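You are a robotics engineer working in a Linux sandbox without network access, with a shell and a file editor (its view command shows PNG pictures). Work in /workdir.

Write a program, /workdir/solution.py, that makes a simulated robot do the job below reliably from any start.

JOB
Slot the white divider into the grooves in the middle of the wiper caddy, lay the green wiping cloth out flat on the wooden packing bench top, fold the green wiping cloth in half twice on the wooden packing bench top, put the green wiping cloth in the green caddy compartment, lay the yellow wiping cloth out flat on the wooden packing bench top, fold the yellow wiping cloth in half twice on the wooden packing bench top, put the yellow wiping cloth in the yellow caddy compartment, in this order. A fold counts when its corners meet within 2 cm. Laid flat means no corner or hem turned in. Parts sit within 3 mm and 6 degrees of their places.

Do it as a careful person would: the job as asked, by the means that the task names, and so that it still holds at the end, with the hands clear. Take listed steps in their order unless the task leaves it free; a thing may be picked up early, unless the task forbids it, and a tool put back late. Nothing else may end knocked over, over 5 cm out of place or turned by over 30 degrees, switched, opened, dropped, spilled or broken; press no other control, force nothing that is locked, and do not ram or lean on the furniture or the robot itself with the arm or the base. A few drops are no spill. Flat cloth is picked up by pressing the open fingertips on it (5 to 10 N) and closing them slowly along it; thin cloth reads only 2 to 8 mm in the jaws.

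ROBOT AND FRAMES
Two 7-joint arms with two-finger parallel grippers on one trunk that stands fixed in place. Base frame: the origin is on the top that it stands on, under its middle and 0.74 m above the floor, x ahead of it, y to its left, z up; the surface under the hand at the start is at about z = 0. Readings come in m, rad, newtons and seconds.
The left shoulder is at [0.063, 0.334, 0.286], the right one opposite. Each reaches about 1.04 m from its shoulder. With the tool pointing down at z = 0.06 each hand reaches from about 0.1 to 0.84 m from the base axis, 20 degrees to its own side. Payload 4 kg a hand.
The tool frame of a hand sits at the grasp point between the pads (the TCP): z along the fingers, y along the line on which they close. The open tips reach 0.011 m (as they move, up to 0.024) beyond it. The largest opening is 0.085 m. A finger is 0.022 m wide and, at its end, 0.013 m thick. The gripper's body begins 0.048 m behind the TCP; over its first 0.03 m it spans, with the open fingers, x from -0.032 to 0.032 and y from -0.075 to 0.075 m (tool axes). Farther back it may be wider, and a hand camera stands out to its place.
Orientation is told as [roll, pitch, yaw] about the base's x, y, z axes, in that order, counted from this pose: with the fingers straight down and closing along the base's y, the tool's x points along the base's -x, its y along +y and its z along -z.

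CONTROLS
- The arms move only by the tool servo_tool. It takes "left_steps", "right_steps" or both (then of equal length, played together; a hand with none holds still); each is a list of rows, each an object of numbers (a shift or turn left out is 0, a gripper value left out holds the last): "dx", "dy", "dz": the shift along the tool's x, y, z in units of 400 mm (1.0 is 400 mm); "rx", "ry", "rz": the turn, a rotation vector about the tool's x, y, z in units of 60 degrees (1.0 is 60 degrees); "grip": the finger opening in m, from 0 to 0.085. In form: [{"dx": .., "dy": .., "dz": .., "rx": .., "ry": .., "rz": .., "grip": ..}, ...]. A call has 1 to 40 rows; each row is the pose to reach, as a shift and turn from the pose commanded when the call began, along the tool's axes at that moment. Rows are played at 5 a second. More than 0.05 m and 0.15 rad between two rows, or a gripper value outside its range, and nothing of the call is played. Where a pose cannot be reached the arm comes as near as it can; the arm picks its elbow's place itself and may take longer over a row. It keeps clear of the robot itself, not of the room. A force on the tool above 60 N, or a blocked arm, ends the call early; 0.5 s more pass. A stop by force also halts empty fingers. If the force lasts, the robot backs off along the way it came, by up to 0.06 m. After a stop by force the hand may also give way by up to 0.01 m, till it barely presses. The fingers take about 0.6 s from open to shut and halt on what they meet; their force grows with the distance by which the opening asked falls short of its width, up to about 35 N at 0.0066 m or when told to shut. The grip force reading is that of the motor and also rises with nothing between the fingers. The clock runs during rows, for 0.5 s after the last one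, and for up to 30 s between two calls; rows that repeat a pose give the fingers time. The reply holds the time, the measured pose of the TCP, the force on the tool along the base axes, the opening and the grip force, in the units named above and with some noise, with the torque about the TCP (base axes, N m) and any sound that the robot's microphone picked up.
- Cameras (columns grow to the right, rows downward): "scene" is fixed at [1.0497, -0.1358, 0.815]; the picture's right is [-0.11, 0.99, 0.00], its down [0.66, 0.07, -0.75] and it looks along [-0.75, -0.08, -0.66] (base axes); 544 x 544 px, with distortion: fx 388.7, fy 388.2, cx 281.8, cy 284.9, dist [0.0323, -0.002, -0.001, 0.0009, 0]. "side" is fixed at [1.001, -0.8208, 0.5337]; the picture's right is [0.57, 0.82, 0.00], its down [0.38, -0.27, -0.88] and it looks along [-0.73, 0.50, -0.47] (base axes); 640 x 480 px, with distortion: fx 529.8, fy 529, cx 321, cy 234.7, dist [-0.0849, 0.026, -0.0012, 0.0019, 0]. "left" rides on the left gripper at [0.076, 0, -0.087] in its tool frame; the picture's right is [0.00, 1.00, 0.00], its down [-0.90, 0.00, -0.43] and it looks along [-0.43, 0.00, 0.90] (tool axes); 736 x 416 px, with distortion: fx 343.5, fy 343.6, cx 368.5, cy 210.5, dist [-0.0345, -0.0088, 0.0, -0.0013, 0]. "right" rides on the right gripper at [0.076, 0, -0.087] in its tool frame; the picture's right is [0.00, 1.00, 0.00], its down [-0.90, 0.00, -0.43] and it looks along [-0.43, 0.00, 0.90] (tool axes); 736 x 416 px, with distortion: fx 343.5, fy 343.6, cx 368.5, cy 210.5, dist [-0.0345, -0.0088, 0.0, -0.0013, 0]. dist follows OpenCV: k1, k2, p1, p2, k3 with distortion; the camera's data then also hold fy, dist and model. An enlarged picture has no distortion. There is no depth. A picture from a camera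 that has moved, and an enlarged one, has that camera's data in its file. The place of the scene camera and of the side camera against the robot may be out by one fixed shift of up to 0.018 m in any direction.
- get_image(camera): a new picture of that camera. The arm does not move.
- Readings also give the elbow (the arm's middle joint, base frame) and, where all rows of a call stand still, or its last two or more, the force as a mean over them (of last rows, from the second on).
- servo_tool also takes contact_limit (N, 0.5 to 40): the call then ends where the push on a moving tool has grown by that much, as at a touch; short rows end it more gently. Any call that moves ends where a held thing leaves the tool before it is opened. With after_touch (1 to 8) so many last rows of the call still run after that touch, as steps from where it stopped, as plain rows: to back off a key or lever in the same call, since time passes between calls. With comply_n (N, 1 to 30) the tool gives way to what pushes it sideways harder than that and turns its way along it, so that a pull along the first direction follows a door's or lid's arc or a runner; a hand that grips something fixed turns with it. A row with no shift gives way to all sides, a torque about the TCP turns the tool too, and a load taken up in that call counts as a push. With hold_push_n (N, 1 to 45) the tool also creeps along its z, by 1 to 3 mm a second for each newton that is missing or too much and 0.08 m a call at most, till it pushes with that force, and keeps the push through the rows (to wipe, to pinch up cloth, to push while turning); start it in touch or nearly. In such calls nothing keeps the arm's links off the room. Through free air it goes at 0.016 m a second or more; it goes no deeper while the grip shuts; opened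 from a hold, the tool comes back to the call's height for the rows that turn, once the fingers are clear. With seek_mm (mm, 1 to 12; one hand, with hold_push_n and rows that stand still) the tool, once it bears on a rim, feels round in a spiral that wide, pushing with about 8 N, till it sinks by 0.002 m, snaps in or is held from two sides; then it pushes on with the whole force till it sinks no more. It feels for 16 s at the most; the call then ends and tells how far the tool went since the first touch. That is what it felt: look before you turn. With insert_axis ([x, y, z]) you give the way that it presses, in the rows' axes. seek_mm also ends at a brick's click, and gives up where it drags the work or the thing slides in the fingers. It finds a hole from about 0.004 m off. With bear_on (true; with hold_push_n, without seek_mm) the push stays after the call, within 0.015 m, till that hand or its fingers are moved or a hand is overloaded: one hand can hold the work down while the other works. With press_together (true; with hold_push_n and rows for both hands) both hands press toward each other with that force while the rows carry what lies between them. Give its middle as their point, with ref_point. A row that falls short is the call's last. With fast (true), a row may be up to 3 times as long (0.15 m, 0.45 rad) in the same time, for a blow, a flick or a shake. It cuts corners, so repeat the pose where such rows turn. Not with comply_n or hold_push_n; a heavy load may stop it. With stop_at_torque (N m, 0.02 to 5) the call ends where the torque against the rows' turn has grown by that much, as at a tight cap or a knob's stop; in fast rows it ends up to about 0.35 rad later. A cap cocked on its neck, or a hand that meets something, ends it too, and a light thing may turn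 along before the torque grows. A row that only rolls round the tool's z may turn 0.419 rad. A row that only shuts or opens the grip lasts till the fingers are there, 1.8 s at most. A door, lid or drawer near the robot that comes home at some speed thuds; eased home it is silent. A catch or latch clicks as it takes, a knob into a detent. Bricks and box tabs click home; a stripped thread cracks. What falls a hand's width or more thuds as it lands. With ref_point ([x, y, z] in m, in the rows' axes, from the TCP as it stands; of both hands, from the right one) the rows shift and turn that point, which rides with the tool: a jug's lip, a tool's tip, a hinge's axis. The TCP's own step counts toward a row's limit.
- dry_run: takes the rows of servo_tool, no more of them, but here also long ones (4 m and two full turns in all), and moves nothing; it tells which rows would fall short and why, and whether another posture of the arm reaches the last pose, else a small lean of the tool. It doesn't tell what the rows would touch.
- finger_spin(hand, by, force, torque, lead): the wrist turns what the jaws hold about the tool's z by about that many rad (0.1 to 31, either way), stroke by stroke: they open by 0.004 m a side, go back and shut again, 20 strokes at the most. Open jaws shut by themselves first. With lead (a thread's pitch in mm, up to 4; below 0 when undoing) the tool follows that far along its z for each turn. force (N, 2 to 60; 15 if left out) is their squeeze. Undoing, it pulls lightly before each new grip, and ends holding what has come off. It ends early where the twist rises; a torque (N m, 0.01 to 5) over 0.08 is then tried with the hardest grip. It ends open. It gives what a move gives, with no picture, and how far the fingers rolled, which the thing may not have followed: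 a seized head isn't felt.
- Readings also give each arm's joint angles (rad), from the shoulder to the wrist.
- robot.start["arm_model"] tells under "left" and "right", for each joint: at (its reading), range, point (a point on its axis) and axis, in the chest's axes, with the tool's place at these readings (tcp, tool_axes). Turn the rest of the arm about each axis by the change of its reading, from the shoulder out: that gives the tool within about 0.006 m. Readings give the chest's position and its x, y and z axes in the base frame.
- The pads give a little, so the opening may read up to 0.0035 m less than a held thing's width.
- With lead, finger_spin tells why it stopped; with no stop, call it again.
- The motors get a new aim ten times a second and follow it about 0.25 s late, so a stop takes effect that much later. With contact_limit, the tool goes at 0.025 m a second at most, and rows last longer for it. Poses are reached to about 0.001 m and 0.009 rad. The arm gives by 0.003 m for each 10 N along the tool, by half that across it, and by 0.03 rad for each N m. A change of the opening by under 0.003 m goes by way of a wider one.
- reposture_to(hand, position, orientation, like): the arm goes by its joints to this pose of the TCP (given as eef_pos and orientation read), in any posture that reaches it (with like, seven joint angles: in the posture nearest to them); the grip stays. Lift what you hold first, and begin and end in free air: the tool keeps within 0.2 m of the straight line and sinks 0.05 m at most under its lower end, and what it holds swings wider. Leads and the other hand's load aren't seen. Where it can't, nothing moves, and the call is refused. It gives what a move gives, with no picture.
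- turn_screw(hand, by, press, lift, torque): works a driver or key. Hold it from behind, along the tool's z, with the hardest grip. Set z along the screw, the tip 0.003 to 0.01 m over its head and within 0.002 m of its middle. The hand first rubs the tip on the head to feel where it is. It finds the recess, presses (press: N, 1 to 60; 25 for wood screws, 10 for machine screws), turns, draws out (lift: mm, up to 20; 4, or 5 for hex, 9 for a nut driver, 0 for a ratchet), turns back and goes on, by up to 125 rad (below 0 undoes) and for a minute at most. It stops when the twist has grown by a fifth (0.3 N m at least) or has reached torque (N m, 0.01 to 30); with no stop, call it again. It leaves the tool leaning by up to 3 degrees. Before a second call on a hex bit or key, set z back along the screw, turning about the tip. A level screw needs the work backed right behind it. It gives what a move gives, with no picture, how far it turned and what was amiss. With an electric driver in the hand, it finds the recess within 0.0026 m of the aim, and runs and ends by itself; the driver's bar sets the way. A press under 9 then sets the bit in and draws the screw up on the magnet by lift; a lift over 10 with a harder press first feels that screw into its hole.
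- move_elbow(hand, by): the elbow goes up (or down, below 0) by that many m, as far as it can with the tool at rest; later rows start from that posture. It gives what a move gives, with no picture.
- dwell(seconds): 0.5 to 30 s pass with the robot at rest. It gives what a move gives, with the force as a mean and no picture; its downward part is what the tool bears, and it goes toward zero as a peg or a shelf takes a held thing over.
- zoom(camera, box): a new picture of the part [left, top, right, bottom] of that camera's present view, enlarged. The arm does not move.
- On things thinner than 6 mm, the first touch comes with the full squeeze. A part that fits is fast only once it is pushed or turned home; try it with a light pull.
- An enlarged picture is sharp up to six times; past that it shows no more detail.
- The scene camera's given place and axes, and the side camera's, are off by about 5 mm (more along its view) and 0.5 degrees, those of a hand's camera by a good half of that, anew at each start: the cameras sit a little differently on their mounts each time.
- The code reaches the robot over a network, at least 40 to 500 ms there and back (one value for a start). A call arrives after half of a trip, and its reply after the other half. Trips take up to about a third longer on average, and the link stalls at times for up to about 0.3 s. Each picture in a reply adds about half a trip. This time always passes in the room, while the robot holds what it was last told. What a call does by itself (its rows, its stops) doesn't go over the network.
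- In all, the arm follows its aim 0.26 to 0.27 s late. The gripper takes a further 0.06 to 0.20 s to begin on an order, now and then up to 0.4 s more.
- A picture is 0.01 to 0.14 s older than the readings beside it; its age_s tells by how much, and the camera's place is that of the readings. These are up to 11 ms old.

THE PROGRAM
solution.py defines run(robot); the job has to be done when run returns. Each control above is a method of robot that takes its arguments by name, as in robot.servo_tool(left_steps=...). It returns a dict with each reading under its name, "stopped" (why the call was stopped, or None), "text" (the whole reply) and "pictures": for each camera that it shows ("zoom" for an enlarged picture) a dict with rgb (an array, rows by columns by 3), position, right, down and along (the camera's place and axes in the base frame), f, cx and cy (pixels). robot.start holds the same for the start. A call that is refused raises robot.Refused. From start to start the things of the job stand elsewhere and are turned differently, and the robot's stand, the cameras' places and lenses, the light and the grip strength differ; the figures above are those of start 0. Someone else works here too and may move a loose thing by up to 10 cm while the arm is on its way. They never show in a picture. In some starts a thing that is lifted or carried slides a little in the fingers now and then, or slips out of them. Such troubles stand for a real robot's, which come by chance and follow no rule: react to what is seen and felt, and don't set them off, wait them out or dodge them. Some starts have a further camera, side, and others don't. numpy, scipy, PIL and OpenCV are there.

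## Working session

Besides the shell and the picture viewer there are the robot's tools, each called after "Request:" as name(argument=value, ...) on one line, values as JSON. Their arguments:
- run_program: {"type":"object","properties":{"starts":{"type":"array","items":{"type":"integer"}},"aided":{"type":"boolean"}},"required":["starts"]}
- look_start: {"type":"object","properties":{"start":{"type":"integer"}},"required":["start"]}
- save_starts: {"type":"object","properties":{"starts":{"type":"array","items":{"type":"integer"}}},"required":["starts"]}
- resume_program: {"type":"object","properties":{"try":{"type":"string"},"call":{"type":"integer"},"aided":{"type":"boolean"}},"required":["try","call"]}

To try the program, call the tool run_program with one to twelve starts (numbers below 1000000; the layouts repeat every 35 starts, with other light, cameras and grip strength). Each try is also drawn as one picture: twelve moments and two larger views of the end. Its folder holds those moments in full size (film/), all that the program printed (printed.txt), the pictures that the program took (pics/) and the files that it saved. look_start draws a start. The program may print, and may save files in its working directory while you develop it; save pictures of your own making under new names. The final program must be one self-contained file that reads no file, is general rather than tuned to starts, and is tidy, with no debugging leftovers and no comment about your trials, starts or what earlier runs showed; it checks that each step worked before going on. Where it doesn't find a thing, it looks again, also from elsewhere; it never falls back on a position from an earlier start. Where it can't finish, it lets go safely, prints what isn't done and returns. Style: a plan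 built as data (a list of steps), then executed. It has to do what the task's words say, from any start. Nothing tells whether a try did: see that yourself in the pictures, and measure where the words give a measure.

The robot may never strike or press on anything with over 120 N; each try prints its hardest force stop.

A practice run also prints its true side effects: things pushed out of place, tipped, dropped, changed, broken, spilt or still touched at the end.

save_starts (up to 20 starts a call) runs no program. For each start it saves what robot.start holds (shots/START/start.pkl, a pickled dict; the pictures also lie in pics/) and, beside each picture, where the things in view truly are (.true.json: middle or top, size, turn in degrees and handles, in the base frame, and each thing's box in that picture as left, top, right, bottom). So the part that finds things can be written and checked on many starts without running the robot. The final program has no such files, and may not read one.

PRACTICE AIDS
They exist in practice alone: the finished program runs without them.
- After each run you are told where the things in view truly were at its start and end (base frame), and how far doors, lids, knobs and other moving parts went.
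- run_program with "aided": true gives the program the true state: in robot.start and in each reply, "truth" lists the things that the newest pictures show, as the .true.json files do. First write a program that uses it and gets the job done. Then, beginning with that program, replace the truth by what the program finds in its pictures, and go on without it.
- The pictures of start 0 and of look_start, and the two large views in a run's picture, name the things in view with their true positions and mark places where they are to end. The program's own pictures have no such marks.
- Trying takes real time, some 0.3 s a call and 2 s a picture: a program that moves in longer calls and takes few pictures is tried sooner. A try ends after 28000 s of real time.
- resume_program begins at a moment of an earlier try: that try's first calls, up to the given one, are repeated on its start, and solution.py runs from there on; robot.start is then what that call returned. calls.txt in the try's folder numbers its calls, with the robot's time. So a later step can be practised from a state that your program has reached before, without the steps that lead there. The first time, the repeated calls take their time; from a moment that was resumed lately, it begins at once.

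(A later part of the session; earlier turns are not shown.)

```bash
cd /workdir && cat src/a_core.py
```

```text
"""Slots the divider into the wiper caddy, then lays out, folds and stows the green and the yellow cloth."""
from contextlib import suppress

import cv2
import numpy as np
from scipy import ndimage
from scipy.spatial.transform import Rotation as Rot

HANDS = ("left", "right")
SHOULDER = {"left": np.array([0.06, 0.33, 0.286]), "right": np.array([0.06, -0.33, 0.286])}
FINGERS_DOWN = np.diag([-1.0, 1.0, -1.0])
UP = np.array([0.0, 0.0, 1.0])
TIP = 0.024                                    # shut fingertips beyond the TCP
WRIST = 0.31 + TIP                             # wrist joint behind the fingertips
UPPER_ARM, FOREARM = 0.421, 0.314
CAMERA = np.array([0.076, 0.0, -0.087 - TIP])  # hand camera from the fingertips, tool axes
WIDE = 0.085
EMPTY = 0.0007                                 # shut jaws that read less hold nothing

CADDY = np.array([0.372, 0.186])
RIM = 0.04
DIVIDER = np.array([0.178, 0.016, 0.036])
SIDE = 0.27                                    # of a cloth
PINCH = 0.042                                  # opening with which cloth is pinched
INSET = np.array([0.013, 0.028])               # of a pinch from a corner: along the hem, and across it
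ROUNDS = 14                                    # of unfolding, at most
WOOD = np.array([-0.19, 0.25])                 # chroma of the bench top


class Trouble(Exception):
    """A step did not work out."""


# ---------------------------------------------------------------- geometry

def unit(v):
    return np.asarray(v, float) / max(np.linalg.norm(v), 1e-12)


def distance(a, b):
    return float(np.linalg.norm(np.asarray(a) - b))


def heading(v):
    return float(np.arctan2(v[1], v[0]))


def along(angle):
    return np.array([np.cos(angle), np.sin(angle)])


def at(xy, z=0.0):
    return np.array([xy[0], xy[1], z], float)


def wrap(angle, period=2 * np.pi):
    return (angle + period / 2) % period - period / 2


def cross(a, b):
    return a[..., 0] * b[..., 1] - a[..., 1] * b[..., 0]


def turned(angle):
    return Rot.from_rotvec([0, 0, angle]).as_matrix()


def bearing(hand, p):
    return heading(np.asarray(p)[:2] - SHOULDER[hand][:2])


class Pose:
    """The place of the shut fingertips. They point down, are turned by yaw, then lean toward `lean` by its length."""

    def __init__(self, p, yaw, lean=(0.0, 0.0)):
        self.p, self.yaw, self.lean = np.array(p, float), float(yaw), np.array(lean, float)
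        self.R = Rot.from_rotvec([self.lean[1], -self.lean[0], 0]).as_matrix() @ turned(self.yaw) @ FINGERS_DOWN
        self.tcp = self.p - TIP * self.R[:, 2]

    @staticmethod
    def of(tcp, R, near):
        lean = unit(R[:2, 2]) * np.arccos(np.clip(-R[2, 2], -1, 1))
        upright = Rot.from_rotvec([-lean[1], lean[0], 0]).as_matrix() @ R @ FINGERS_DOWN
        return Pose(tcp + TIP * R[:, 2], near + wrap(heading(upright[:, 0]) - near), lean)

    def to(self, p):
        return Pose(p, self.yaw, self.lean)

    def by(self, shift):
        return self.to(self.p + shift)

    def mix(self, other, s):
        return Pose(*(a + s * (b - a) for a, b in ((self.p, other.p), (self.yaw, other.yaw), (self.lean, other.lean))))

    def angle_to(self, other):
        return float(Rot.from_matrix(self.R.T @ other.R).magnitude())


def stretch(hand, pose):
    """How far the wrist is from the shoulder."""
    return distance(pose.p - WRIST * pose.R[:, 2], SHOULDER[hand])


def within_reach(hand, pose):
    """The pose, leaned out or in just so far that the wrist is in the arm's range."""
    out = along(bearing(hand, pose.p))
    for extra in sorted(np.arange(-1.2, 1.2, 0.02), key=abs):
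        trial = Pose(pose.p, pose.yaw, pose.lean + extra * out)
        if 0.265 < stretch(hand, trial) < 0.71:
            return trial
    return pose


def jaw_yaw(hand, p, closing, near=None):
    """Of the two yaws that close the jaws along that heading, the one that suits the wrist."""
    near = bearing(hand, p) + np.pi if near is None else near
    return near + wrap(closing + np.pi / 2 - near, np.pi)


def splay(places):
    """Leans for hands at those places: where they are close together, the right one leans to make room for a camera."""
    leans = {h: np.zeros(2) for h in places}
    if len(places) == 2:
        line = (places["left"] - places["right"])[:2]
        leans["right"] = unit(line) * max(0.152 - np.linalg.norm(line), 0) / 0.13
    return leans


def shortfall(opening):
    """How far open fingertips stay behind shut ones."""
    return float(np.interp(opening, [0, 0.03, 0.05, 0.07, 0.085], [0, 0.0005, 0.003, 0.0075, 0.013]))


def overhead(hand, xy, height, facing):
    """The pose that has the hand's camera at that height over xy, the top of its picture toward `facing`."""
    pose = Pose(at(xy, height), facing + np.pi, along(facing) * 0.24)
    return within_reach(hand, pose.by(-pose.R @ CAMERA))


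def hand_outline(pose, opening):
    """The outermost points of fingers, gripper body and camera."""
    sizes = ((0.011, opening / 2 + 0.013, 0), (0.018, opening / 2 + 0.025, -0.04), (0.032, 0.075, -0.072))
    points = [(a * x, b * y, z) for x, y, z in sizes for a in (1, -1) for b in (1, -1)]
    points += [CAMERA + (0.02, b * 0.03, 0.015) for b in (1, -1)]
    return pose.p + np.array(points) @ pose.R.T


# ---------------------------------------------------------------- the robot

class Bot:
    """Moves the hands by poses in the base frame and takes corrected pictures."""

    def __init__(self, robot):
        self.robot, self.last = robot, robot.start
        self.aim, self.gains, self.bias = {}, {}, {}
        self.shut = set()
        for hand in HANDS:
            self.aim[hand] = self.pose(hand)

    def pose(self, hand):
        tcp = np.array(self.last[hand + "_eef_pos"], float)
        R = Rot.from_euler("xyz", self.last[hand + "_orientation"]).as_matrix() @ FINGERS_DOWN
        q = self.last[hand + "_joint angles"]
        roll = (q[6] + q[4] * np.cos(q[5])) * (1 if hand == "right" else -1)
        return Pose.of(tcp, R, self.aim[hand].yaw if hand in self.aim else bearing(hand, tcp) + np.pi + roll)

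    def gap(self, hand):
        return self.last[hand + "_finger_gap"]

    def holds(self, *hands):
        return all(hand in self.shut and self.gap(hand) > EMPTY for hand in hands)

    def rows(self, hand, path):
        start, rows = self.aim[hand], []
        for pose, opening in path:
            shift = start.R.T @ (pose.tcp - start.tcp) / 0.4
            turn = Rot.from_matrix(start.R.T @ pose.R).as_rotvec() / np.radians(60)
            rows.append(dict(zip(("dx", "dy", "dz", "rx", "ry", "rz"), map(float, (*shift, *turn)))))
            if opening is not None:
                rows[-1]["grip"] = float(np.clip(opening, 0, WIDE))
        return rows

    def play(self, paths, **options):
        """Plays lists of (pose, opening), one for each hand. Tells whether a touch that was asked for ended them."""
        first, count = 0, len(next(iter(paths.values())))
        while first < count:
            end = first + 1
            while end < min(count, first + 40) and all(self.aim[h].angle_to(paths[h][end][0]) < 2.9 for h in paths):
                end += 1
            steps = {h + "_steps": self.rows(h, paths[h][first:end]) for h in paths}
            self.last = self.robot.servo_tool(**steps, **options)
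            stopped, short = self.last["stopped"], False
            for hand in paths:
                (goal, opening), got = paths[hand][end - 1], self.pose(hand)
                miss, twist = distance(got.p, goal.p), got.angle_to(goal)
                on_track = not stopped and "hold_push_n" not in options and miss < 0.006 and twist < 0.04
                self.aim[hand] = goal if on_track else got
                short |= not options and (miss > 0.025 or twist > 0.2)
                if opening is not None:
                    (self.shut.discard if opening else self.shut.add)(hand)
                if (stopped and "contact_limit" not in options) or (not options and (miss > 0.012 or twist > 0.08)):  # dev
                    note(self, f"  !{hand} p={r3(got.p)} miss={miss:.3f} {twist:.2f} f={self.last[hand + '_ft_force']} gap={self.gap(hand)} q={np.round(self.last[hand + '_joint angles'], 2).tolist()} {stopped}")  # dev
            if stopped and "contact_limit" in options and "left the tool" not in stopped:
                return True
            if stopped or short:
                raise Trouble(stopped or "an arm fell short of its pose")
            first = end
        return False

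    def move(self, *legs, step=0.044, hold=0, **options):
        """Goes straight from leg to leg. A leg maps hands to a pose, or to a pose and an opening."""
        now = {h: self.aim[h] for h in HANDS if any(h in leg for leg in legs)}
        paths = {h: [] for h in now}
        for leg in legs:
            goals = {h: leg.get(h, now[h]) for h in now}
            goals = {h: g if isinstance(g, tuple) else (g, None) for h, g in goals.items()}
            n = 1
            for h, (goal, _) in goals.items():
                turn = np.hypot(goal.yaw - now[h].yaw, distance(goal.lean, now[h].lean))
                n = max(n, int(np.ceil(max(distance(goal.p, now[h].p) / step, turn / 0.14))))
            while any(now[h].mix(g, k / n).angle_to(now[h].mix(g, (k + 1) / n)) > 0.145
                      for h, (g, _) in goals.items() for k in range(n)):
                n += 1
            for h, (goal, opening) in goals.items():
                paths[h] += [(now[h].mix(goal, (k + 1) / n), opening) for k in range(n)]
                now[h] = goal
        return self.play({h: path + path[-1:] * hold for h, path in paths.items()}, **options)

    def grip(self, opening, *hands):
        self.move({h: (self.aim[h], opening) for h in hands})

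    def rise(self, height, *hands):
        self.move({h: within_reach(h, self.aim[h].by(UP * max(height - self.aim[h].p[2], 0))) for h in hands})

    def settle(self, hand):
        """Brings an elbow that has wandered sideways back over its arm."""
        q, pose = np.array(self.last[hand + "_joint angles"]), self.pose(hand)
        if abs(q[2]) < 0.5:
            return
        wrist = pose.p - WRIST * pose.R[:, 2] - SHOULDER[hand]
        span = np.linalg.norm(wrist)
        lift = np.arccos(wrist[2] / span) - np.arccos(np.clip((UPPER_ARM ** 2 + span ** 2 - FOREARM ** 2) / (2 * UPPER_ARM * span), -1, 1))
        swing = heading(wrist) * (1 if hand == "right" else -1)
        like = [swing, lift, 0, q[3], 0, np.pi - lift - q[3], q[6] + q[4] * np.cos(q[5])]
        try:
            self.last = self.robot.reposture_to(hand=hand, position=self.last[hand + "_eef_pos"],
                                                orientation=self.last[hand + "_orientation"], like=list(map(float, like)))
            self.aim[hand] = self.pose(hand)
        except self.robot.Refused:
            self.last = self.robot.move_elbow(hand=hand, by=0.2)
        note(self, "settle", hand, np.round(q, 1).tolist(), np.round(like, 1).tolist(), np.round(self.last[hand + "_joint angles"], 1).tolist())  # dev

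    def picture(self, camera, box=None):
        if box is None:
            pic = self.robot.get_image(camera=camera)["pictures"][camera]
        else:
            pic = self.robot.zoom(camera=camera, box=box)["pictures"]["zoom"]
        return {**pic, "rgb": (pic["rgb"] * self.gains.get(camera, 1)).astype(np.uint8),
                "position": pic["position"] - self.bias.get(camera, np.zeros(3)) @ camera_axes(pic)}

    def calibrate(self, camera, pic, error):
        """Takes up a level error in what that picture showed."""
        self.bias[camera] = self.bias.get(camera, 0) + camera_axes(pic) @ at(error)
```

```bash
cd /workdir && cat src/b_vision.py
```

```text
# ---------------------------------------------------------------- pictures

def camera_axes(pic):
    return np.array([pic[k] for k in ("right", "down", "along")])


def project(pic, points):
    x, y, depth = np.moveaxis((np.asarray(points, float) - pic["position"]) @ camera_axes(pic).T, -1, 0)
    x, y = x / np.maximum(depth, 1e-3), y / np.maximum(depth, 1e-3)
    k1, k2, p1, p2, k3 = pic.get("dist", np.zeros(5))
    r2 = np.minimum(x * x + y * y, 2.5)
    k = 1 + r2 * (k1 + r2 * (k2 + r2 * k3))
    x, y = x * k + 2 * p1 * x * y + p2 * (r2 + 2 * x * x), y * k + p1 * (r2 + 2 * y * y) + 2 * p2 * x * y
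    return np.stack([pic["cx"] + pic["f"] * x, pic["cy"] + pic.get("fy", pic["f"]) * y], -1)


def chroma(rgb):
    r, g, b = np.moveaxis(np.log(rgb.astype(np.float32) + 4), -1, 0)
    return np.stack([g - r, g - b], -1)


def warmth(rgb):
    return chroma(rgb) @ [-1, 1]


def colour_mask(rgb, colour):
    over_red, over_blue = np.moveaxis(chroma(cv2.GaussianBlur(rgb, (0, 0), 0.7)), -1, 0)
    if colour == "green":
        return (over_red > 0.172) & (over_blue > 0.05)
    return (over_blue + 0.8 * over_red > 0.4) & (over_blue > 0.42) & (over_red < 0.17)


def largest(mask):
    labels, n = ndimage.label(mask)
    return labels == 1 + np.argmax(np.bincount(labels.ravel())[1:]) if n else mask


def outline_of(mask, place, step):
    """The anticlockwise outline of a mask, in points that are one step apart."""
    c = max(cv2.findContours(mask.astype(np.uint8), cv2.RETR_EXTERNAL, cv2.CHAIN_APPROX_NONE)[0], key=len)[:, 0]
    c = place(ndimage.gaussian_filter1d(c.astype(float), 1.0, axis=0, mode="wrap"))
    c = c if cross(c, np.roll(c, -1, 0)).sum() > 0 else c[::-1]
    c = np.vstack([c, c[:1]])
    s = np.r_[0, np.cumsum(np.linalg.norm(np.diff(c, axis=0), axis=1))]
    return np.stack([np.interp(np.arange(0, s[-1], step), s, column) for column in c.T], 1)


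def turning(outline, span):
    """How far an outline turns left within `span` points before and after each of its points."""
    a, b = outline - np.roll(outline, span, 0), np.roll(outline, -span, 0) - outline
    return np.arctan2(cross(a, b), (a * b).sum(1))


def fit_line(points):
    """The middle, the direction from first to last, and the scatter."""
    middle = points.mean(0)
    u = np.linalg.svd(points - middle, full_matrices=False)[2][0]
    u = u if u @ (points[-1] - points[0]) > 0 else -u
    return middle, u, float(np.sqrt(np.mean(cross(points - middle, u) ** 2)))


class Map:
    """A picture redrawn as a map of a level plane. Its columns count along `angle`, its rows a quarter turn left."""

    def __init__(self, pic, centre, z, half, step=0.001, angle=0.0):
        self.centre, self.step = np.array(centre[:2], float), step
        self.axes = np.array([along(angle), along(angle + np.pi / 2)])
        self.middle = np.round(np.broadcast_to(half, 2) / step)
        self.xy = self.place(np.stack(np.meshgrid(*(np.arange(2 * n + 1) for n in self.middle)), -1))
        u = project(pic, np.dstack([self.xy, np.full(self.xy.shape[:2], z)])).astype(np.float32)
        self.seen = ((u > 1) & (u < np.array(pic["rgb"].shape[1::-1]) - 2)).all(-1)
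        self.rgb = cv2.remap(pic["rgb"], u[..., 0], u[..., 1], cv2.INTER_LINEAR)

    def place(self, cells):
        return self.centre + (cells - self.middle) * self.step @ self.axes

    def sample(self, image, xy):
        cells = (np.asarray(xy) - self.centre) @ self.axes.T / self.step + self.middle
        return ndimage.map_coordinates(image.astype(np.float32), [cells[..., 1], cells[..., 0]], order=1, mode="nearest")

    def mean(self, image, size, shift=(0, 0)):
        """For each cell, the mean of the image over a box of that size that lies that far from the cell."""
        box = cv2.blur(image.astype(np.float32), tuple(int(round(s / self.step)) | 1 for s in size))
        return ndimage.shift(box, -np.round(np.array(shift[::-1]) / self.step), order=0)


def best_match(pic, centre, z, half, score):
    """The best (value, place, angle) of a score that is worked out on maps turned every way."""
    found = []
    for angle in np.radians(np.arange(-90, 90, 5)):
        m = Map(pic, centre, z, half, 0.003, angle)
        values = score(m)
        cell = np.unravel_index(values.argmax(), values.shape)
        found.append((float(values[cell]), m.xy[cell], angle))
    return max(found, key=lambda f: f[0])


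# ---------------------------------------------------------------- bench, caddy and divider

def white_balance(pic, centre):
    """Gains that give the bench top its usual colour."""
    m = Map(pic, centre, 0, (0.18, 0.3), 0.004)
    tints = chroma(m.rgb)[m.seen & (warmth(m.rgb) > 0.2)]
    mode = np.median(tints, 0)
    for _ in range(5):
        mode = tints[np.linalg.norm(tints - mode, axis=1) < 0.1].mean(0)
    red, blue = np.exp(mode - WOOD)
    return np.array([red, 1, blue]) / max(red, 1, blue)


def bench_share(pic, centre):
    """How much of a cloth's room about that place shows bare bench."""
    m = Map(pic, centre, 0, SIDE / 2 + 0.02, 0.004)
    return float(((warmth(m.rgb) > 0.1) & m.seen).mean())


def front_edge(pic, near):
    """The x at which the bench top ends, ahead of that place."""
    m = Map(pic, near + [0.1, 0], 0, (0.15, 0.025))
    profile = np.median(warmth(m.rgb) * m.seen, 0)
    return m.xy[0, np.nonzero(profile > 0.5 * np.percentile(profile, 75))[0][-1], 0]


def caddy_score(m):
    wood = (np.linalg.norm(chroma(cv2.blur(m.rgb, (3, 3))) - WOOD, axis=-1) < 0.15) & m.seen
    inside = m.mean(m.seen & ~wood, CADDY - 0.02)
    flanks = [m.mean(wood, (CADDY[0], 0.012), (0, s * (CADDY[1] / 2 + 0.02))) for s in (1, -1)]
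    ends = [m.mean(wood, (0.009, CADDY[1]), (s * (CADDY[0] / 2 + 0.012), 0)) for s in (1, -1)]
    return inside * (0.7 * np.minimum(*flanks) + 0.15 * sum(ends))


def measure_caddy(pic, centre, angle):
    """The middle and direction of the rim's outline, in a picture taken from above its middle."""
    across = np.arange(0.02, -0.02, -0.00025)
    places = np.r_[-0.16:-0.03:0.02, 0.04:0.17:0.02]

    def edge(m, axis, sign, where):
        warm, found = warmth(m.rgb), []
        for t in where:
            xy = (m.centre + m.axes[axis] * sign * (CADDY[axis] / 2 + across[:, None, None])
                  + m.axes[1 - axis] * (t + np.arange(-4, 5)[:, None] * 0.001))
            fall = -ndimage.gaussian_filter1d(m.sample(warm, xy).mean(1), 3, order=1)
            k = int(np.clip(fall.argmax(), 8, len(fall) - 9))
            weight = np.maximum(fall[k - 8:k + 9] - 0.3 * fall[k], 0)
            found.append(sign * (across[k - 8:k + 9] @ weight / (weight.sum() + 1e-9)))
        return np.array(found)

    for _ in range(3):
        m = Map(pic, centre, RIM, CADDY / 2 + 0.03, 0.0005, angle)
        sides = (edge(m, 1, 1, places) + edge(m, 1, -1, places)) / 2
        ends = [np.median(edge(m, 0, s, (-0.074, -0.066, 0.066, 0.074))) for s in (1, -1)]
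        slope = np.median((sides[7:] - sides[:7]) / (places[7:] - places[:7]))
        centre = m.centre + m.axes[0] * np.mean(ends) + m.axes[1] * np.median(sides - slope * places)
        angle += slope
    return centre, angle


def label_side(pic, centre, angle, colour):
    """+1 or -1: the half of the caddy, along its direction, whose floor has a label of that colour."""
    m = Map(pic, centre, 0.004, CADDY / 2 - 0.015, 0.002, angle)
    over_red, over_blue = np.moveaxis(chroma(m.rgb), -1, 0)
    label = (over_blue > 0.18) & ((over_red > 0.2) == (colour == "green"))
    side = np.sign((m.xy[label] - centre) @ m.axes[0]).sum()
    if abs(side) < 50:
        raise Trouble(f"the {colour} compartment was not found")
    return np.sign(side)


def whiteness(m):
    return m.rgb.min(-1).astype(np.float32) * m.seen


def divider_score(m):
    white = whiteness(m)
    lift = m.mean(white, (0.03, 0.008)) - np.maximum(*(m.mean(white, (0.03, 0.009), (0, s)) for s in (-0.036, 0.036)))
    parts = [m.mean(lift, (0, 0), (s, 0)) for s in (-0.06, -0.03, 0, 0.03, 0.06)]
    beyond = np.maximum(*(m.mean(lift, (0, 0), (s, 0)) for s in (-0.125, 0.125)))
    return (np.min(parts, 0) + np.mean(parts, 0) - np.maximum(beyond, 0)) / 2


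def measure_divider(pic, centre, angle, z=DIVIDER[2]):
    """The middle, direction, length and width of the divider's top face."""
    m = Map(pic, centre, z, (0.13, 0.06), 0.0005, angle)
    white = cv2.GaussianBlur(whiteness(m), (0, 0), 1)
    top = np.percentile(white[100:141, 160:361], 80)
    points = m.xy[largest(ndimage.binary_opening(white > (top + np.median(white)) / 2, iterations=3))]
    if len(points) < 500:
        return centre, angle, 0.0, 0.0
    centre, u, _ = fit_line(points)
    s, t = (points - centre) @ u, cross(u, points - centre)
    ends = np.percentile(s[np.abs(t) <= max(0.0015, np.percentile(np.abs(t), 5))], [0.2, 99.8])
    return centre + u * ends.mean(), heading(u), ends[1] - ends[0], t[np.abs(s) < 0.06].std() * np.sqrt(12)


# ---------------------------------------------------------------- cloth

def spot_cloth(pic, centre, colour):
    """Roughly where that cloth lies, or None."""
    m = Map(pic, centre, 0.01, (0.36, 0.6), 0.004)
    mask = largest(ndimage.binary_opening(colour_mask(m.rgb, colour) & m.seen))
    return m.xy[mask].mean(0) if mask.sum() * m.step ** 2 > 0.005 else None


class Site:
    """A place on a cloth's outline, the two ways that lead from it over the cloth, and how unfit it is for a pinch."""

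    def __init__(self, cloth, index, tip, back, ahead, flaw):
        self.index, self.tip, self.back, self.ahead = index, tip, back, ahead
        s, t = np.mgrid[0.005:0.045:0.002, 0.005:0.045:0.002]
        self.flaw = flaw + cloth.map.sample(cloth.shade, tip + s[..., None] * back + t[..., None] * ahead).std() / 0.05

    def ways(self, sense):
        """The way along the outline in that sense, and the way square to it into the cloth."""
        u = self.ahead if sense > 0 else self.back
        return u, sense * np.array([-u[1], u[0]])


class Lying:
    """A cloth seen from above."""

    def __init__(self, pic, colour, centre, z):
        m = self.map = Map(pic, centre, z, 0.3)
        self.mask = ndimage.binary_fill_holes(largest(ndimage.binary_opening(colour_mask(m.rgb, colour) & m.seen)))
        self.area = self.mask.sum() * m.step ** 2
        self.found = self.area > 0.005
        if not self.found:
            return
        self.whole = not (self.mask & ~ndimage.binary_erosion(m.seen, iterations=3)).any()
        self.centre = m.xy[self.mask].mean(0)
        self.outline = outline_of(self.mask, m.place, m.step)
        self.shade = cv2.GaussianBlur(np.log(m.rgb.astype(np.float32) + 4).mean(-1), (0, 0), 1.5)
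        self.bend = turning(self.outline, 8)
        vertices = (self.bend == ndimage.maximum_filter1d(self.bend, 17, mode="wrap")) & (self.bend > 0.6)
        self.corners = sorted(map(self.corner, np.nonzero(vertices)[0]), key=lambda c: c.flaw)
        wood = (warmth(cv2.blur(m.rgb, (5, 5))) > 0.1) & ~colour_mask(m.rgb, "yellow")
        self.room = ndimage.distance_transform_edt(ndimage.binary_closing(wood | self.mask, iterations=3)) * m.step

    def room_at(self, xy):
        """How far the nearest thing is that is neither bench top nor this cloth."""
        return float(self.map.sample(self.room, [xy])[0])

    def line(self, index, sense, first, last):
        return fit_line(self.outline[(index + sense * np.arange(first, last)) % len(self.outline)])

    def corner(self, index):
        (a, back, wavy_a), (b, ahead, wavy_b) = self.line(index, -1, 4, 40), self.line(index, 1, 4, 40)
        tip = a + back * cross(b - a, ahead) / (cross(back, ahead) + 1e-12)
        blunt = distance(tip, self.outline[index])
        skew = abs(np.degrees(np.arccos(np.clip(back @ ahead, -1, 1))) - 90)
        flaw = skew / 12 + (wavy_a + wavy_b) / 0.0015 + min(blunt, 0.02) / 0.005
        return Site(self, index, tip if blunt < 0.008 else self.outline[index], back, ahead, flaw)

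    def edge(self, index, sense):
        """A site on the outline from which a straight piece of it runs on in that sense."""
        _, u, wavy = self.line(index, sense, 0, 36)
        return Site(self, index, self.outline[index], *(sense * np.array([-u[1], u[0]]), u)[::sense], 0.8 + wavy / 0.00075)

    def hems(self):
        """(flaw, end, end) for smooth stretches of hem that start at a corner. An end is its place and its two ways."""
        found, count = [], len(self.outline)
        tangent = np.roll(self.outline, -10, 0) - np.roll(self.outline, 10, 0)
        inward = tangent[:, ::-1] * (-1, 1) / np.linalg.norm(tangent, axis=1, keepdims=True)
        band = self.outline[:, None] + inward[:, None] * np.arange(0.005, 0.03, 0.003)[:, None]
        rolled = self.map.sample(self.shade, band).std(1) / 0.025
        for a in self.corners[:4]:
            for sense in (1, -1):
                run = (a.index + sense * np.arange(round(1.08 * SIDE / self.map.step))) % count
                kinks = np.nonzero(np.abs(self.bend[run[22:]]) > 0.55)[0]
                run = run[:kinks[0] + 34] if len(kinks) else run
                sites = [(k, self.edge(run[k], -sense)) for k in range(110, len(run) - 10, 6)]
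                sites += [(k, b) for b in self.corners for k in np.nonzero(run == b.index)[0] if k > 110]
                for k, b in sites:
                    ends, span = [(a.tip, *a.ways(sense)), (b.tip, *b.ways(-sense))], distance(a.tip, b.tip)
                    skew = np.arccos(np.clip(-ends[0][1] @ ends[1][1], -1, 1))
                    flaw = 0.8 * a.flaw + 0.5 * b.flaw + np.median(rolled[run[:k]]) + skew / 0.5 + abs(span - SIDE) / 0.045
                    found.append((flaw, *ends))
        return sorted(found, key=lambda f: f[0])

    def box(self):
        """The middle, the axes (the first one nearest to x) and the size of the rectangle that the outline follows."""
        angle = wrap(np.radians(cv2.minAreaRect(self.outline.astype(np.float32))[2]), np.pi / 2)
        axes = np.array([along(angle), along(angle + np.pi / 2)])
        low, high = np.percentile(self.outline @ axes.T, [8, 92], axis=0)
        return (low + high) / 2 @ axes, axes, high - low

    def misfit(self):
        """How far the outline strays from that rectangle, and how far it stays from the rectangle's corners."""
        centre, axes, size = self.box()
        points = (self.outline - centre) @ axes.T
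        stray = np.abs((np.abs(points) - size / 2).max(1)).max()
        return stray, max(np.linalg.norm(points - size / 2 * (a, b), axis=1).min() for a in (1, -1) for b in (1, -1))

    def relief(self):
        """The strongest shading by creases and lumps."""
        inner = ndimage.binary_erosion(self.mask, iterations=6).astype(np.float32)
        level = cv2.GaussianBlur(self.shade * inner, (0, 0), 20) / (cv2.GaussianBlur(inner, (0, 0), 20) + 1e-6)
        return float(np.percentile(np.abs(self.shade - level)[inner > 0], 99.8))
```

```bash
cd /workdir && sed -n 1,330p src/c_job.py
```

```text
# ---------------------------------------------------------------- the job

class Job:
    """The steps of the job. Each one looks at its result and raises Trouble where that is not right."""

    def __init__(self, robot):
        self.bot = Bot(robot)
        self.where, self.half = {}, {}
        self.work = self.view = self.flat_size = None

    # ------------------------------------------------------------ finding things

    def survey(self):
        """Finds the caddy and the cloths, and sets both hand cameras right by the bench's colour and the caddy's rim."""
        bot = self.bot
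        for shift in ((0, 0), (0.05, -0.2), (0, 0.2)):
            spots = {"left": np.add((0.35, 0.22), shift), "right": np.add((0.33, -0.45), shift)}
            bot.move({h: (overhead(h, spots[h], 0.6, 0), WIDE) for h in HANDS})
            pics, bot.gains = {}, {}
            for h in HANDS:
                pic = bot.picture(h)
                bot.gains[h] = white_balance(pic, spots[h] * (1, 0.5))
                pics[h] = {**pic, "rgb": (pic["rgb"] * bot.gains[h]).astype(np.uint8)}
            score, centre, angle = best_match(pics["left"], spots["left"], RIM, 0.55, caddy_score)
            if score > 0.7:
                break
        else:
            raise Trouble("the caddy was not found")
        self.where = {colour: spot_cloth(pics["right"], spots["right"], colour) for colour in COLOURS}
        found = []
        for side in (-1, 1):
            bot.move({"left": overhead("left", centre, 0.34, angle - side * np.pi / 2)}, hold=1)
            pic = bot.picture("left")
            found.append(measure_caddy(pic, centre, angle))
        self.place_caddy((found[0][0] + found[1][0]) / 2, (found[0][1] + found[1][1]) / 2)
        bot.calibrate("left", pic, found[1][0] - self.caddy)
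        self.half = {colour: label_side(pic, self.caddy, self.angle, colour) for colour in COLOURS}
        pic = self.look_down("right", self.caddy, 0.4, self.angle + np.pi / 2)
        bot.calibrate("right", pic, measure_caddy(pic, self.caddy, self.angle)[0] - self.caddy)
        self.edge = front_edge(pic, np.array([self.caddy[0] + 0.1, self.wall - 0.06]))
        places = {side: np.array([self.edge - 0.18, self.caddy[1] + side * (self.caddy[1] - self.wall + 0.182)]) for side in (1, -1)}
        self.side = 1 if abs(places[1][1]) < abs(places[-1][1]) and bench_share(pics["left"], places[1]) > 0.8 else -1
        self.work = places[self.side]
        note(bot, "caddy", r3(self.caddy), r3(self.angle), "edge", r3(self.edge), r3(self.work), r3(bench_share(pics["left"], places[1])), "bias", {h: r3(v) for h, v in bot.bias.items()})  # dev

    def place_caddy(self, centre, angle):
        self.caddy, self.angle = centre, angle
        self.axes = np.array([along(angle), along(angle + np.pi / 2)])
        self.wall = centre[1] - np.abs(self.axes[:, 1]) @ CADDY / 2

    @staticmethod
    def parked(hand):
        """Where a hand waits while the other one works."""
        return Pose((0.5, 0.55 if hand == "left" else -0.38, 0.32), np.pi + 0.6)

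    def look_down(self, hand, spot, height, facing, box=None):
        """A picture from that hand's camera, with the other hand out of the way."""
        self.bot.move({h: (overhead(h, spot, height, facing) if h == hand else self.parked(h), WIDE) for h in HANDS}, hold=1)
        pic = self.bot.picture(hand, box)
        for h in HANDS:
            self.bot.settle(h)
        return pic

    def look_over(self, spot, height, box=None):
        if spot[1] > 0.12:
            return self.look_down("left", spot, height, np.pi / 2 if spot[1] < 0.3 else 0, box)
        return self.look_down("right", spot, height, 0, box)

    def search(self, colour):
        for y in (-0.5, -0.1, 0.25):
            spot = np.array([0.33, self.caddy[1] + y])
            found = spot_cloth(self.look_over(spot, 0.6), spot, colour)
            if found is not None:
                return found
        raise Trouble(f"the {colour} cloth was not found")

    def look(self, colour, z=0.002):
        """A view from above with the whole cloth in it."""
        for height in (0.5, 0.55, 0.6, 0.6, 0.6):
            spot = self.search(colour) if self.where[colour] is None else self.where[colour]
            view = Lying(self.look_over(spot, height, [118, 0, 618, 283]), colour, spot, z)
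            self.where[colour] = view.centre if view.found else None
            if view.found and view.whole:
                self.view = view
                draw(self.bot, view, colour[0])  # dev
                return view
        raise Trouble(f"the {colour} cloth could not be seen whole")

    def clear_of_caddy(self, pose, opening):
        points = hand_outline(pose, opening)
        x, y = np.abs((points[points[:, 2] < RIM + 0.006, :2] - self.caddy) @ self.axes.T).T
        outside = (x > CADDY[0] / 2 + 0.008) | (y > CADDY[1] / 2 + 0.008)
        inside = (x > 0.016) & (x < CADDY[0] / 2 - 0.012) & (y < CADDY[1] / 2 - 0.012)
        return outside.all() or inside.all()

    # ------------------------------------------------------------ the divider

    def find_divider(self):
        for shift in ((0, 0.15), (0.08, -0.1), (-0.05, 0.3)):
            pic = self.look_down("left", self.caddy + shift, 0.55, 0)
            score, centre, angle = best_match(pic, self.caddy, 0.03, 0.48, divider_score)
            if score > 35:
                return centre, angle
        raise Trouble("the divider was not found")

    def size_up_divider(self, centre, angle, z):
        out = bearing("left", centre)
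        self.bot.move({"left": (overhead("left", centre, 0.34, out + wrap(angle + np.pi / 2 - out, np.pi)), WIDE)}, hold=1)
        found = measure_divider(self.bot.picture("left"), centre, angle, z)
        note(self.bot, "divider", np.round(np.r_[found[0], np.degrees(found[1]), found[2:]], 4).tolist())  # dev
        return found

    def slot_divider(self):
        bot = self.bot
        centre, angle, length, _ = self.size_up_divider(*self.find_divider(), DIVIDER[2])
        if abs(length - DIVIDER[0]) > 0.012:
            raise Trouble("the divider does not look right")
        grab = Pose(at(centre, 0.012), jaw_yaw("left", centre, angle + np.pi / 2))
        bot.move({"left": (grab.by(0.11 * UP), 0.045)})
        again = measure_divider(bot.picture("left"), centre, angle)
        if distance(again[0], centre) > 0.004 or abs(wrap(again[1] - angle, np.pi)) > 0.05:
            raise Trouble("the divider has moved")
        bot.move({"left": grab.by(0.036 * UP)})
        if bot.move({"left": grab}, contact_limit=5):
            raise Trouble("the fingers met something on their way to the divider")
        bot.grip(0, "left")
        if abs(bot.gap("left") - DIVIDER[1]) > 0.006:
            bot.grip(0.045, "left")
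            raise Trouble("the divider was missed")
        seated = self.lower_into_grooves(grab)
        if not seated:
            bot.rise(0.085, "left")
            bot.move({"left": grab.by(0.075 * UP)}, {"left": grab.by(0.03 * UP)}, step=0.03)
            bot.move({"left": grab.by(-0.004 * UP)}, contact_limit=12)
        bot.grip(0.035, "left")
        bot.rise(0.1, "left")
        if not seated:
            raise Trouble("the divider did not go down in its grooves")
        self.size_up_divider(self.caddy, self.angle + np.pi / 2, RIM)

    def lower_into_grooves(self, grab):
        """One end goes in first and is eased against its wall, which lines the other end up."""
        bot, way = self.bot, self.axes[1]
        slot = Pose(at(self.caddy, 0.016), jaw_yaw("left", self.caddy, self.angle))

        def over(shift, z, tilt=0.0):
            return {"left": Pose(slot.p + at(way * shift, z), slot.yaw, -way * tilt)}

        bot.move({"left": grab.by(0.072 * UP)}, over(-0.003, 0.068, 0.045), over(-0.003, 0.056, 0.045), step=0.03)
        if not bot.move(over(-0.003, 0.0365, 0.045), contact_limit=6):
            bot.move(over(0.002, 0.0365, 0.045), step=0.002, hold=1)
            bot.move(over(0.0015, 0.031), over(0.0005, 0.02), over(0.0005, -0.004), contact_limit=8)
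        note(bot, "in", r3(bot.aim["left"].p), bot.last["left_ft_force"])  # dev
        return bot.aim["left"].p[2] < slot.p[2] + 0.004

    # ------------------------------------------------------------ handling cloth

    def pinch_pose(self, hand, spot, closing, near=None, leaning=(0.0, 0.0)):
        """Both fingertips on the bench about that spot, or None where the hand cannot get there."""
        side, yaw = np.array([-closing[1], closing[0]]), jaw_yaw(hand, spot, heading(closing), near)
        for lean in sorted(np.arange(-0.54, 0.55, 0.02), key=lambda lean: abs(lean - side @ leaning)):
            pose = Pose(at(spot + side * np.clip(lean / 10, -0.008, 0.008), 0.011 * abs(np.sin(lean))), yaw, side * lean)
            if 0.258 < stretch(hand, pose) and stretch(hand, pose.by(0.03 * UP)) < 0.722 and self.clear_of_caddy(pose, PINCH):
                return pose
        return None

    def pinch_pair(self, spots, closings, turn=0.0):
        """Pinch poses for both hands that leave the wrists room to carry the cloth to the work place, or None."""
        def strain(yaw):
            return max(abs(yaw + t - np.pi - bearing(h, p)) for h in HANDS for p, t in ((spots[h], 0), (self.work, turn)))

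        line, leans = spots["left"] - spots["right"], splay(spots)
        yaw = min(heading(line) + np.pi * np.arange(-1, 4), key=strain)
        grabs = {h: self.pinch_pose(h, spots[h], closings[h], yaw, leans[h]) for h in HANDS}
        if None in grabs.values() or strain(yaw) > 2.85:
            return None
        camera_room = np.linalg.norm(line) + 0.13 * (grabs["right"].lean - grabs["left"].lean) @ unit(line)
        return grabs if camera_room > 0.144 else None

    def pinch(self, grabs):
        """Presses the open fingertips on the cloth and closes them slowly."""
        bot = self.bot
        if grabs is None or None in grabs.values():
            raise Trouble("the cloth is out of reach")

        def above(pose, z):
            return pose.by(z * UP + pose.R[:, 2] * shortfall(PINCH))

        idle = {h: self.parked(h) for h in HANDS if not bot.holds(h)}
        bot.move(idle | {h: (within_reach(h, above(g, 0.1)), PINCH) for h, g in grabs.items()},
                 *({h: above(g, z) for h, g in grabs.items()} for z in (0.04, 0.02, 0.008)))
        bot.play({h: [(above(g, 0.004), PINCH)] * 6 for h, g in grabs.items()}, hold_push_n=8)
        gaps = np.r_[np.linspace(PINCH, 0, 9)[1:], 0]
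        bot.play({h: [(bot.aim[h], gap) for gap in gaps] for h in grabs}, hold_push_n=8)
        bot.move({h: (bot.aim[h], 0) for h in grabs}, hold=1)
        note(bot, "pinch", [(h[0], r3(bot.aim[h].p), r3(grabs[h].lean), bot.gap(h)) for h in grabs])  # dev
        if not bot.holds(*grabs):
            bot.grip(PINCH, *grabs)
            raise Trouble("a pinch missed the cloth")

    def carry(self, held, *stops, step=0.03, hold=0):
        """Moves held poses as one body: their middle to each (x, y, z) in turn, turned by a fourth value if given."""
        middle, legs = np.mean([pose.p for pose in held.values()], 0), []
        for stop in stops:
            turn = sum(stop[3:])
            places = {h: stop[:3] + turned(turn) @ at(pose.p - middle) for h, pose in held.items()}
            legs.append({h: within_reach(h, Pose(places[h], held[h].yaw + turn, lean)) for h, lean in splay(places).items()})
        self.bot.move(*legs, step=step, hold=hold)
        if not self.bot.holds(*held):
            raise Trouble("the cloth slipped out of the fingers")

    def shake(self, *hands):
        """Shakes the hanging cloth up and down to loosen its folds."""
        bot = self.bot
        bot.play({h: [(within_reach(h, bot.aim[h].by(z * UP)), 0) for z in (0.11, 0) * 3 + (0, 0)] for h in hands}, fast=True)

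    def held(self, *hands):
        return {h: self.bot.aim[h] for h in hands}

    def draw_in(self, held, length, low=0.024):
        """Hangs the cloth beyond the bench's front edge and draws it in over it, which opens out its corners."""
        x, y, end = self.edge + 0.035, self.work[1], self.edge - 0.03 - length
        top = max(pose.p[2] for pose in held.values())
        self.carry(held, (x, y, top), step=0.04, hold=2)
        self.carry(held, (x, y, 0.8 * length - 0.01), (x + 0.35 * (end - x), y, 0.45 * length), (x + 0.75 * (end - x), y, low + 0.016),
                   (end, y, low), step=0.027, hold=1)

    def draw_out(self, held):
        """Lays the hanging cloth down from the back of the work place to its front."""
        end = self.edge - 0.065
        self.carry(held, (end - 0.3, self.work[1], 0.28), step=0.04, hold=2)
        path = ((0.3, 0.26), (0.22, 0.23), (0.12, 0.125), (0.03, 0.045), (0, 0.03))
        self.carry(held, *((end - back, self.work[1], z) for back, z in path), step=0.027, hold=1)

    def smooth_out(self, way, *hands):
        """Lets go at the bench: the margin is laid down ahead, and the opening fingers smooth the pinched crest out."""
        bot = self.bot
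        bot.move(*({h: bot.aim[h].to(at(bot.aim[h].p[:2] - way * back, z)) for h in hands} for back, z in ((0.006, 0.014), (0.014, 0.005))))
        strokes = [(0, 0)] * 3 + [(gap, gap / 2) for gap in np.linspace(0.007, PINCH, 6)] + [(PINCH, 0.031), (PINCH, 0.042), (PINCH, 0.053)]
        bot.play({h: [(bot.aim[h].by(at(way * shift)), gap) for gap, shift in strokes] for h in hands}, hold_push_n=4)
        bot.rise(0.12, *hands)

    def drop(self, way, *hands):
        """Opens the fingers just above the bench and draws them off the cloth."""
        bot = self.bot
        bot.grip(0.035, *hands)
        bot.move(*({h: within_reach(h, bot.aim[h].by(at(way * 0.015, z))) for h in hands} for z in (0.02, 0.12)))

    def let_go(self):
        """Puts down whatever the hands hold and takes them up."""
        bot = self.bot
        for hand in HANDS:
            if not bot.holds(hand):
                with suppress(Trouble):
                    if hand in bot.shut:
                        bot.grip(0.05, hand)
                    bot.rise(0.15, hand)
                    bot.move({hand: self.parked(hand)})
        holding = [h for h in HANDS if bot.holds(h)]
        with suppress(Trouble):
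            if any(bot.aim[h].p[2] > 0.13 or bot.aim[h].p[0] > self.edge - 0.03 for h in holding):
                bot.rise(0.42, *holding)
                self.draw_in(self.held(*holding), 0.3, 0.04)
        for hand in holding:
            with suppress(Trouble):
                bot.grip(0.05, hand)
                bot.rise(0.18, hand)
        for hand in HANDS:
            bot.settle(hand)

    # ------------------------------------------------------------ laying a cloth out flat

    def lay_flat(self, colour):
        avoid = []
        for _ in range(ROUNDS):
            view = self.look(colour)
            if self.is_flat(view) and self.fold_grabs(view):
                note(self.bot, "FLAT")  # dev
                self.flat_size = view.box()[2]
                return
            hem = self.choose_hem(view, avoid)
            grabs = hem[0] if hem else self.choose_edge(view, avoid)
            try:
                self.pinch(grabs)
                self.where[colour] = self.work
                if hem:
                    self.lay_by_hem(*hem[1:], bunched=view.area < 0.85 * SIDE ** 2)
                else:
                    self.trail()
                avoid = [self.bot.aim[h].p[:2] for h in grabs]
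            except Trouble as trouble:
                note(self.bot, "TROUBLE", trouble)  # dev
                avoid += [grab.p[:2] for grab in grabs.values()]
                self.let_go()
        raise Trouble(f"the {colour} cloth would not lie flat")

    @staticmethod
    def is_flat(view):
        size, (stray, blunt) = view.box()[2], view.misfit()
        return np.abs(size - SIDE).max() < 0.015 and np.ptp(size) < 0.009 and stray < 0.009 and blunt < 0.01 and view.relief() < 0.3

    def choose_hem(self, view, avoid):
        """The best hem that both hands can take: their grabs, the turn that sets it along y, and the way to draw it."""
        options = []
        for flaw, *ends in view.hems():
            tried = [sum(distance(end[0], spot) < 0.055 for spot in avoid) for end in ends]
            for left, right in (ends, ends[::-1]):
                line = left[0] - right[0]
                turn, way = wrap(np.pi / 2 - heading(line)), np.sign(cross(line, left[2]))
                cost = flaw + 0.4 * abs(turn) + 0.8 * way + 0.5 * sum(tried) + 2.5 * min(tried)
                if abs(turn) < 1.9 and cost < 12.5:
                    options.append((cost, dict(zip(HANDS, (left, right))), turn, way))
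        for cost, ends, turn, way in sorted(options, key=lambda option: option[0]):
            spots = {h: tip + INSET @ (u, v) for h, (tip, u, v) in ends.items()}
            grabs = min(map(view.room_at, spots.values())) > 0.03 and self.pinch_pair(spots, {h: end[2] for h, end in ends.items()}, turn)
            if grabs:
                note(self.bot, "RELAY cost", r3(cost), "span", r3(distance(*(e[0] for e in ends.values()))), "turn", r3(turn), "way", way)  # dev
                mark(grabs)  # dev
                return grabs, turn, way
        return None

    def choose_edge(self, view, avoid):
        """A grab for the right hand alone: on a smooth piece of the cloth's edge, or else in its middle."""
        places = [(30, view.centre, along(angle)) for angle in np.arange(4) * np.pi / 4]
        for index in range(0, len(view.outline), 8):
            site = view.edge(index, 1)
            u, v = site.ways(1)
            places.append((site.flaw, site.tip + 0.022 * u + 0.015 * v, u))
        for flaw, spot, u in sorted(places, key=lambda place: place[0] + 40 * (view.room_at(place[1]) < 0.035)
                                    + 3 * sum(distance(place[1], other) < 0.05 for other in avoid)):
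```

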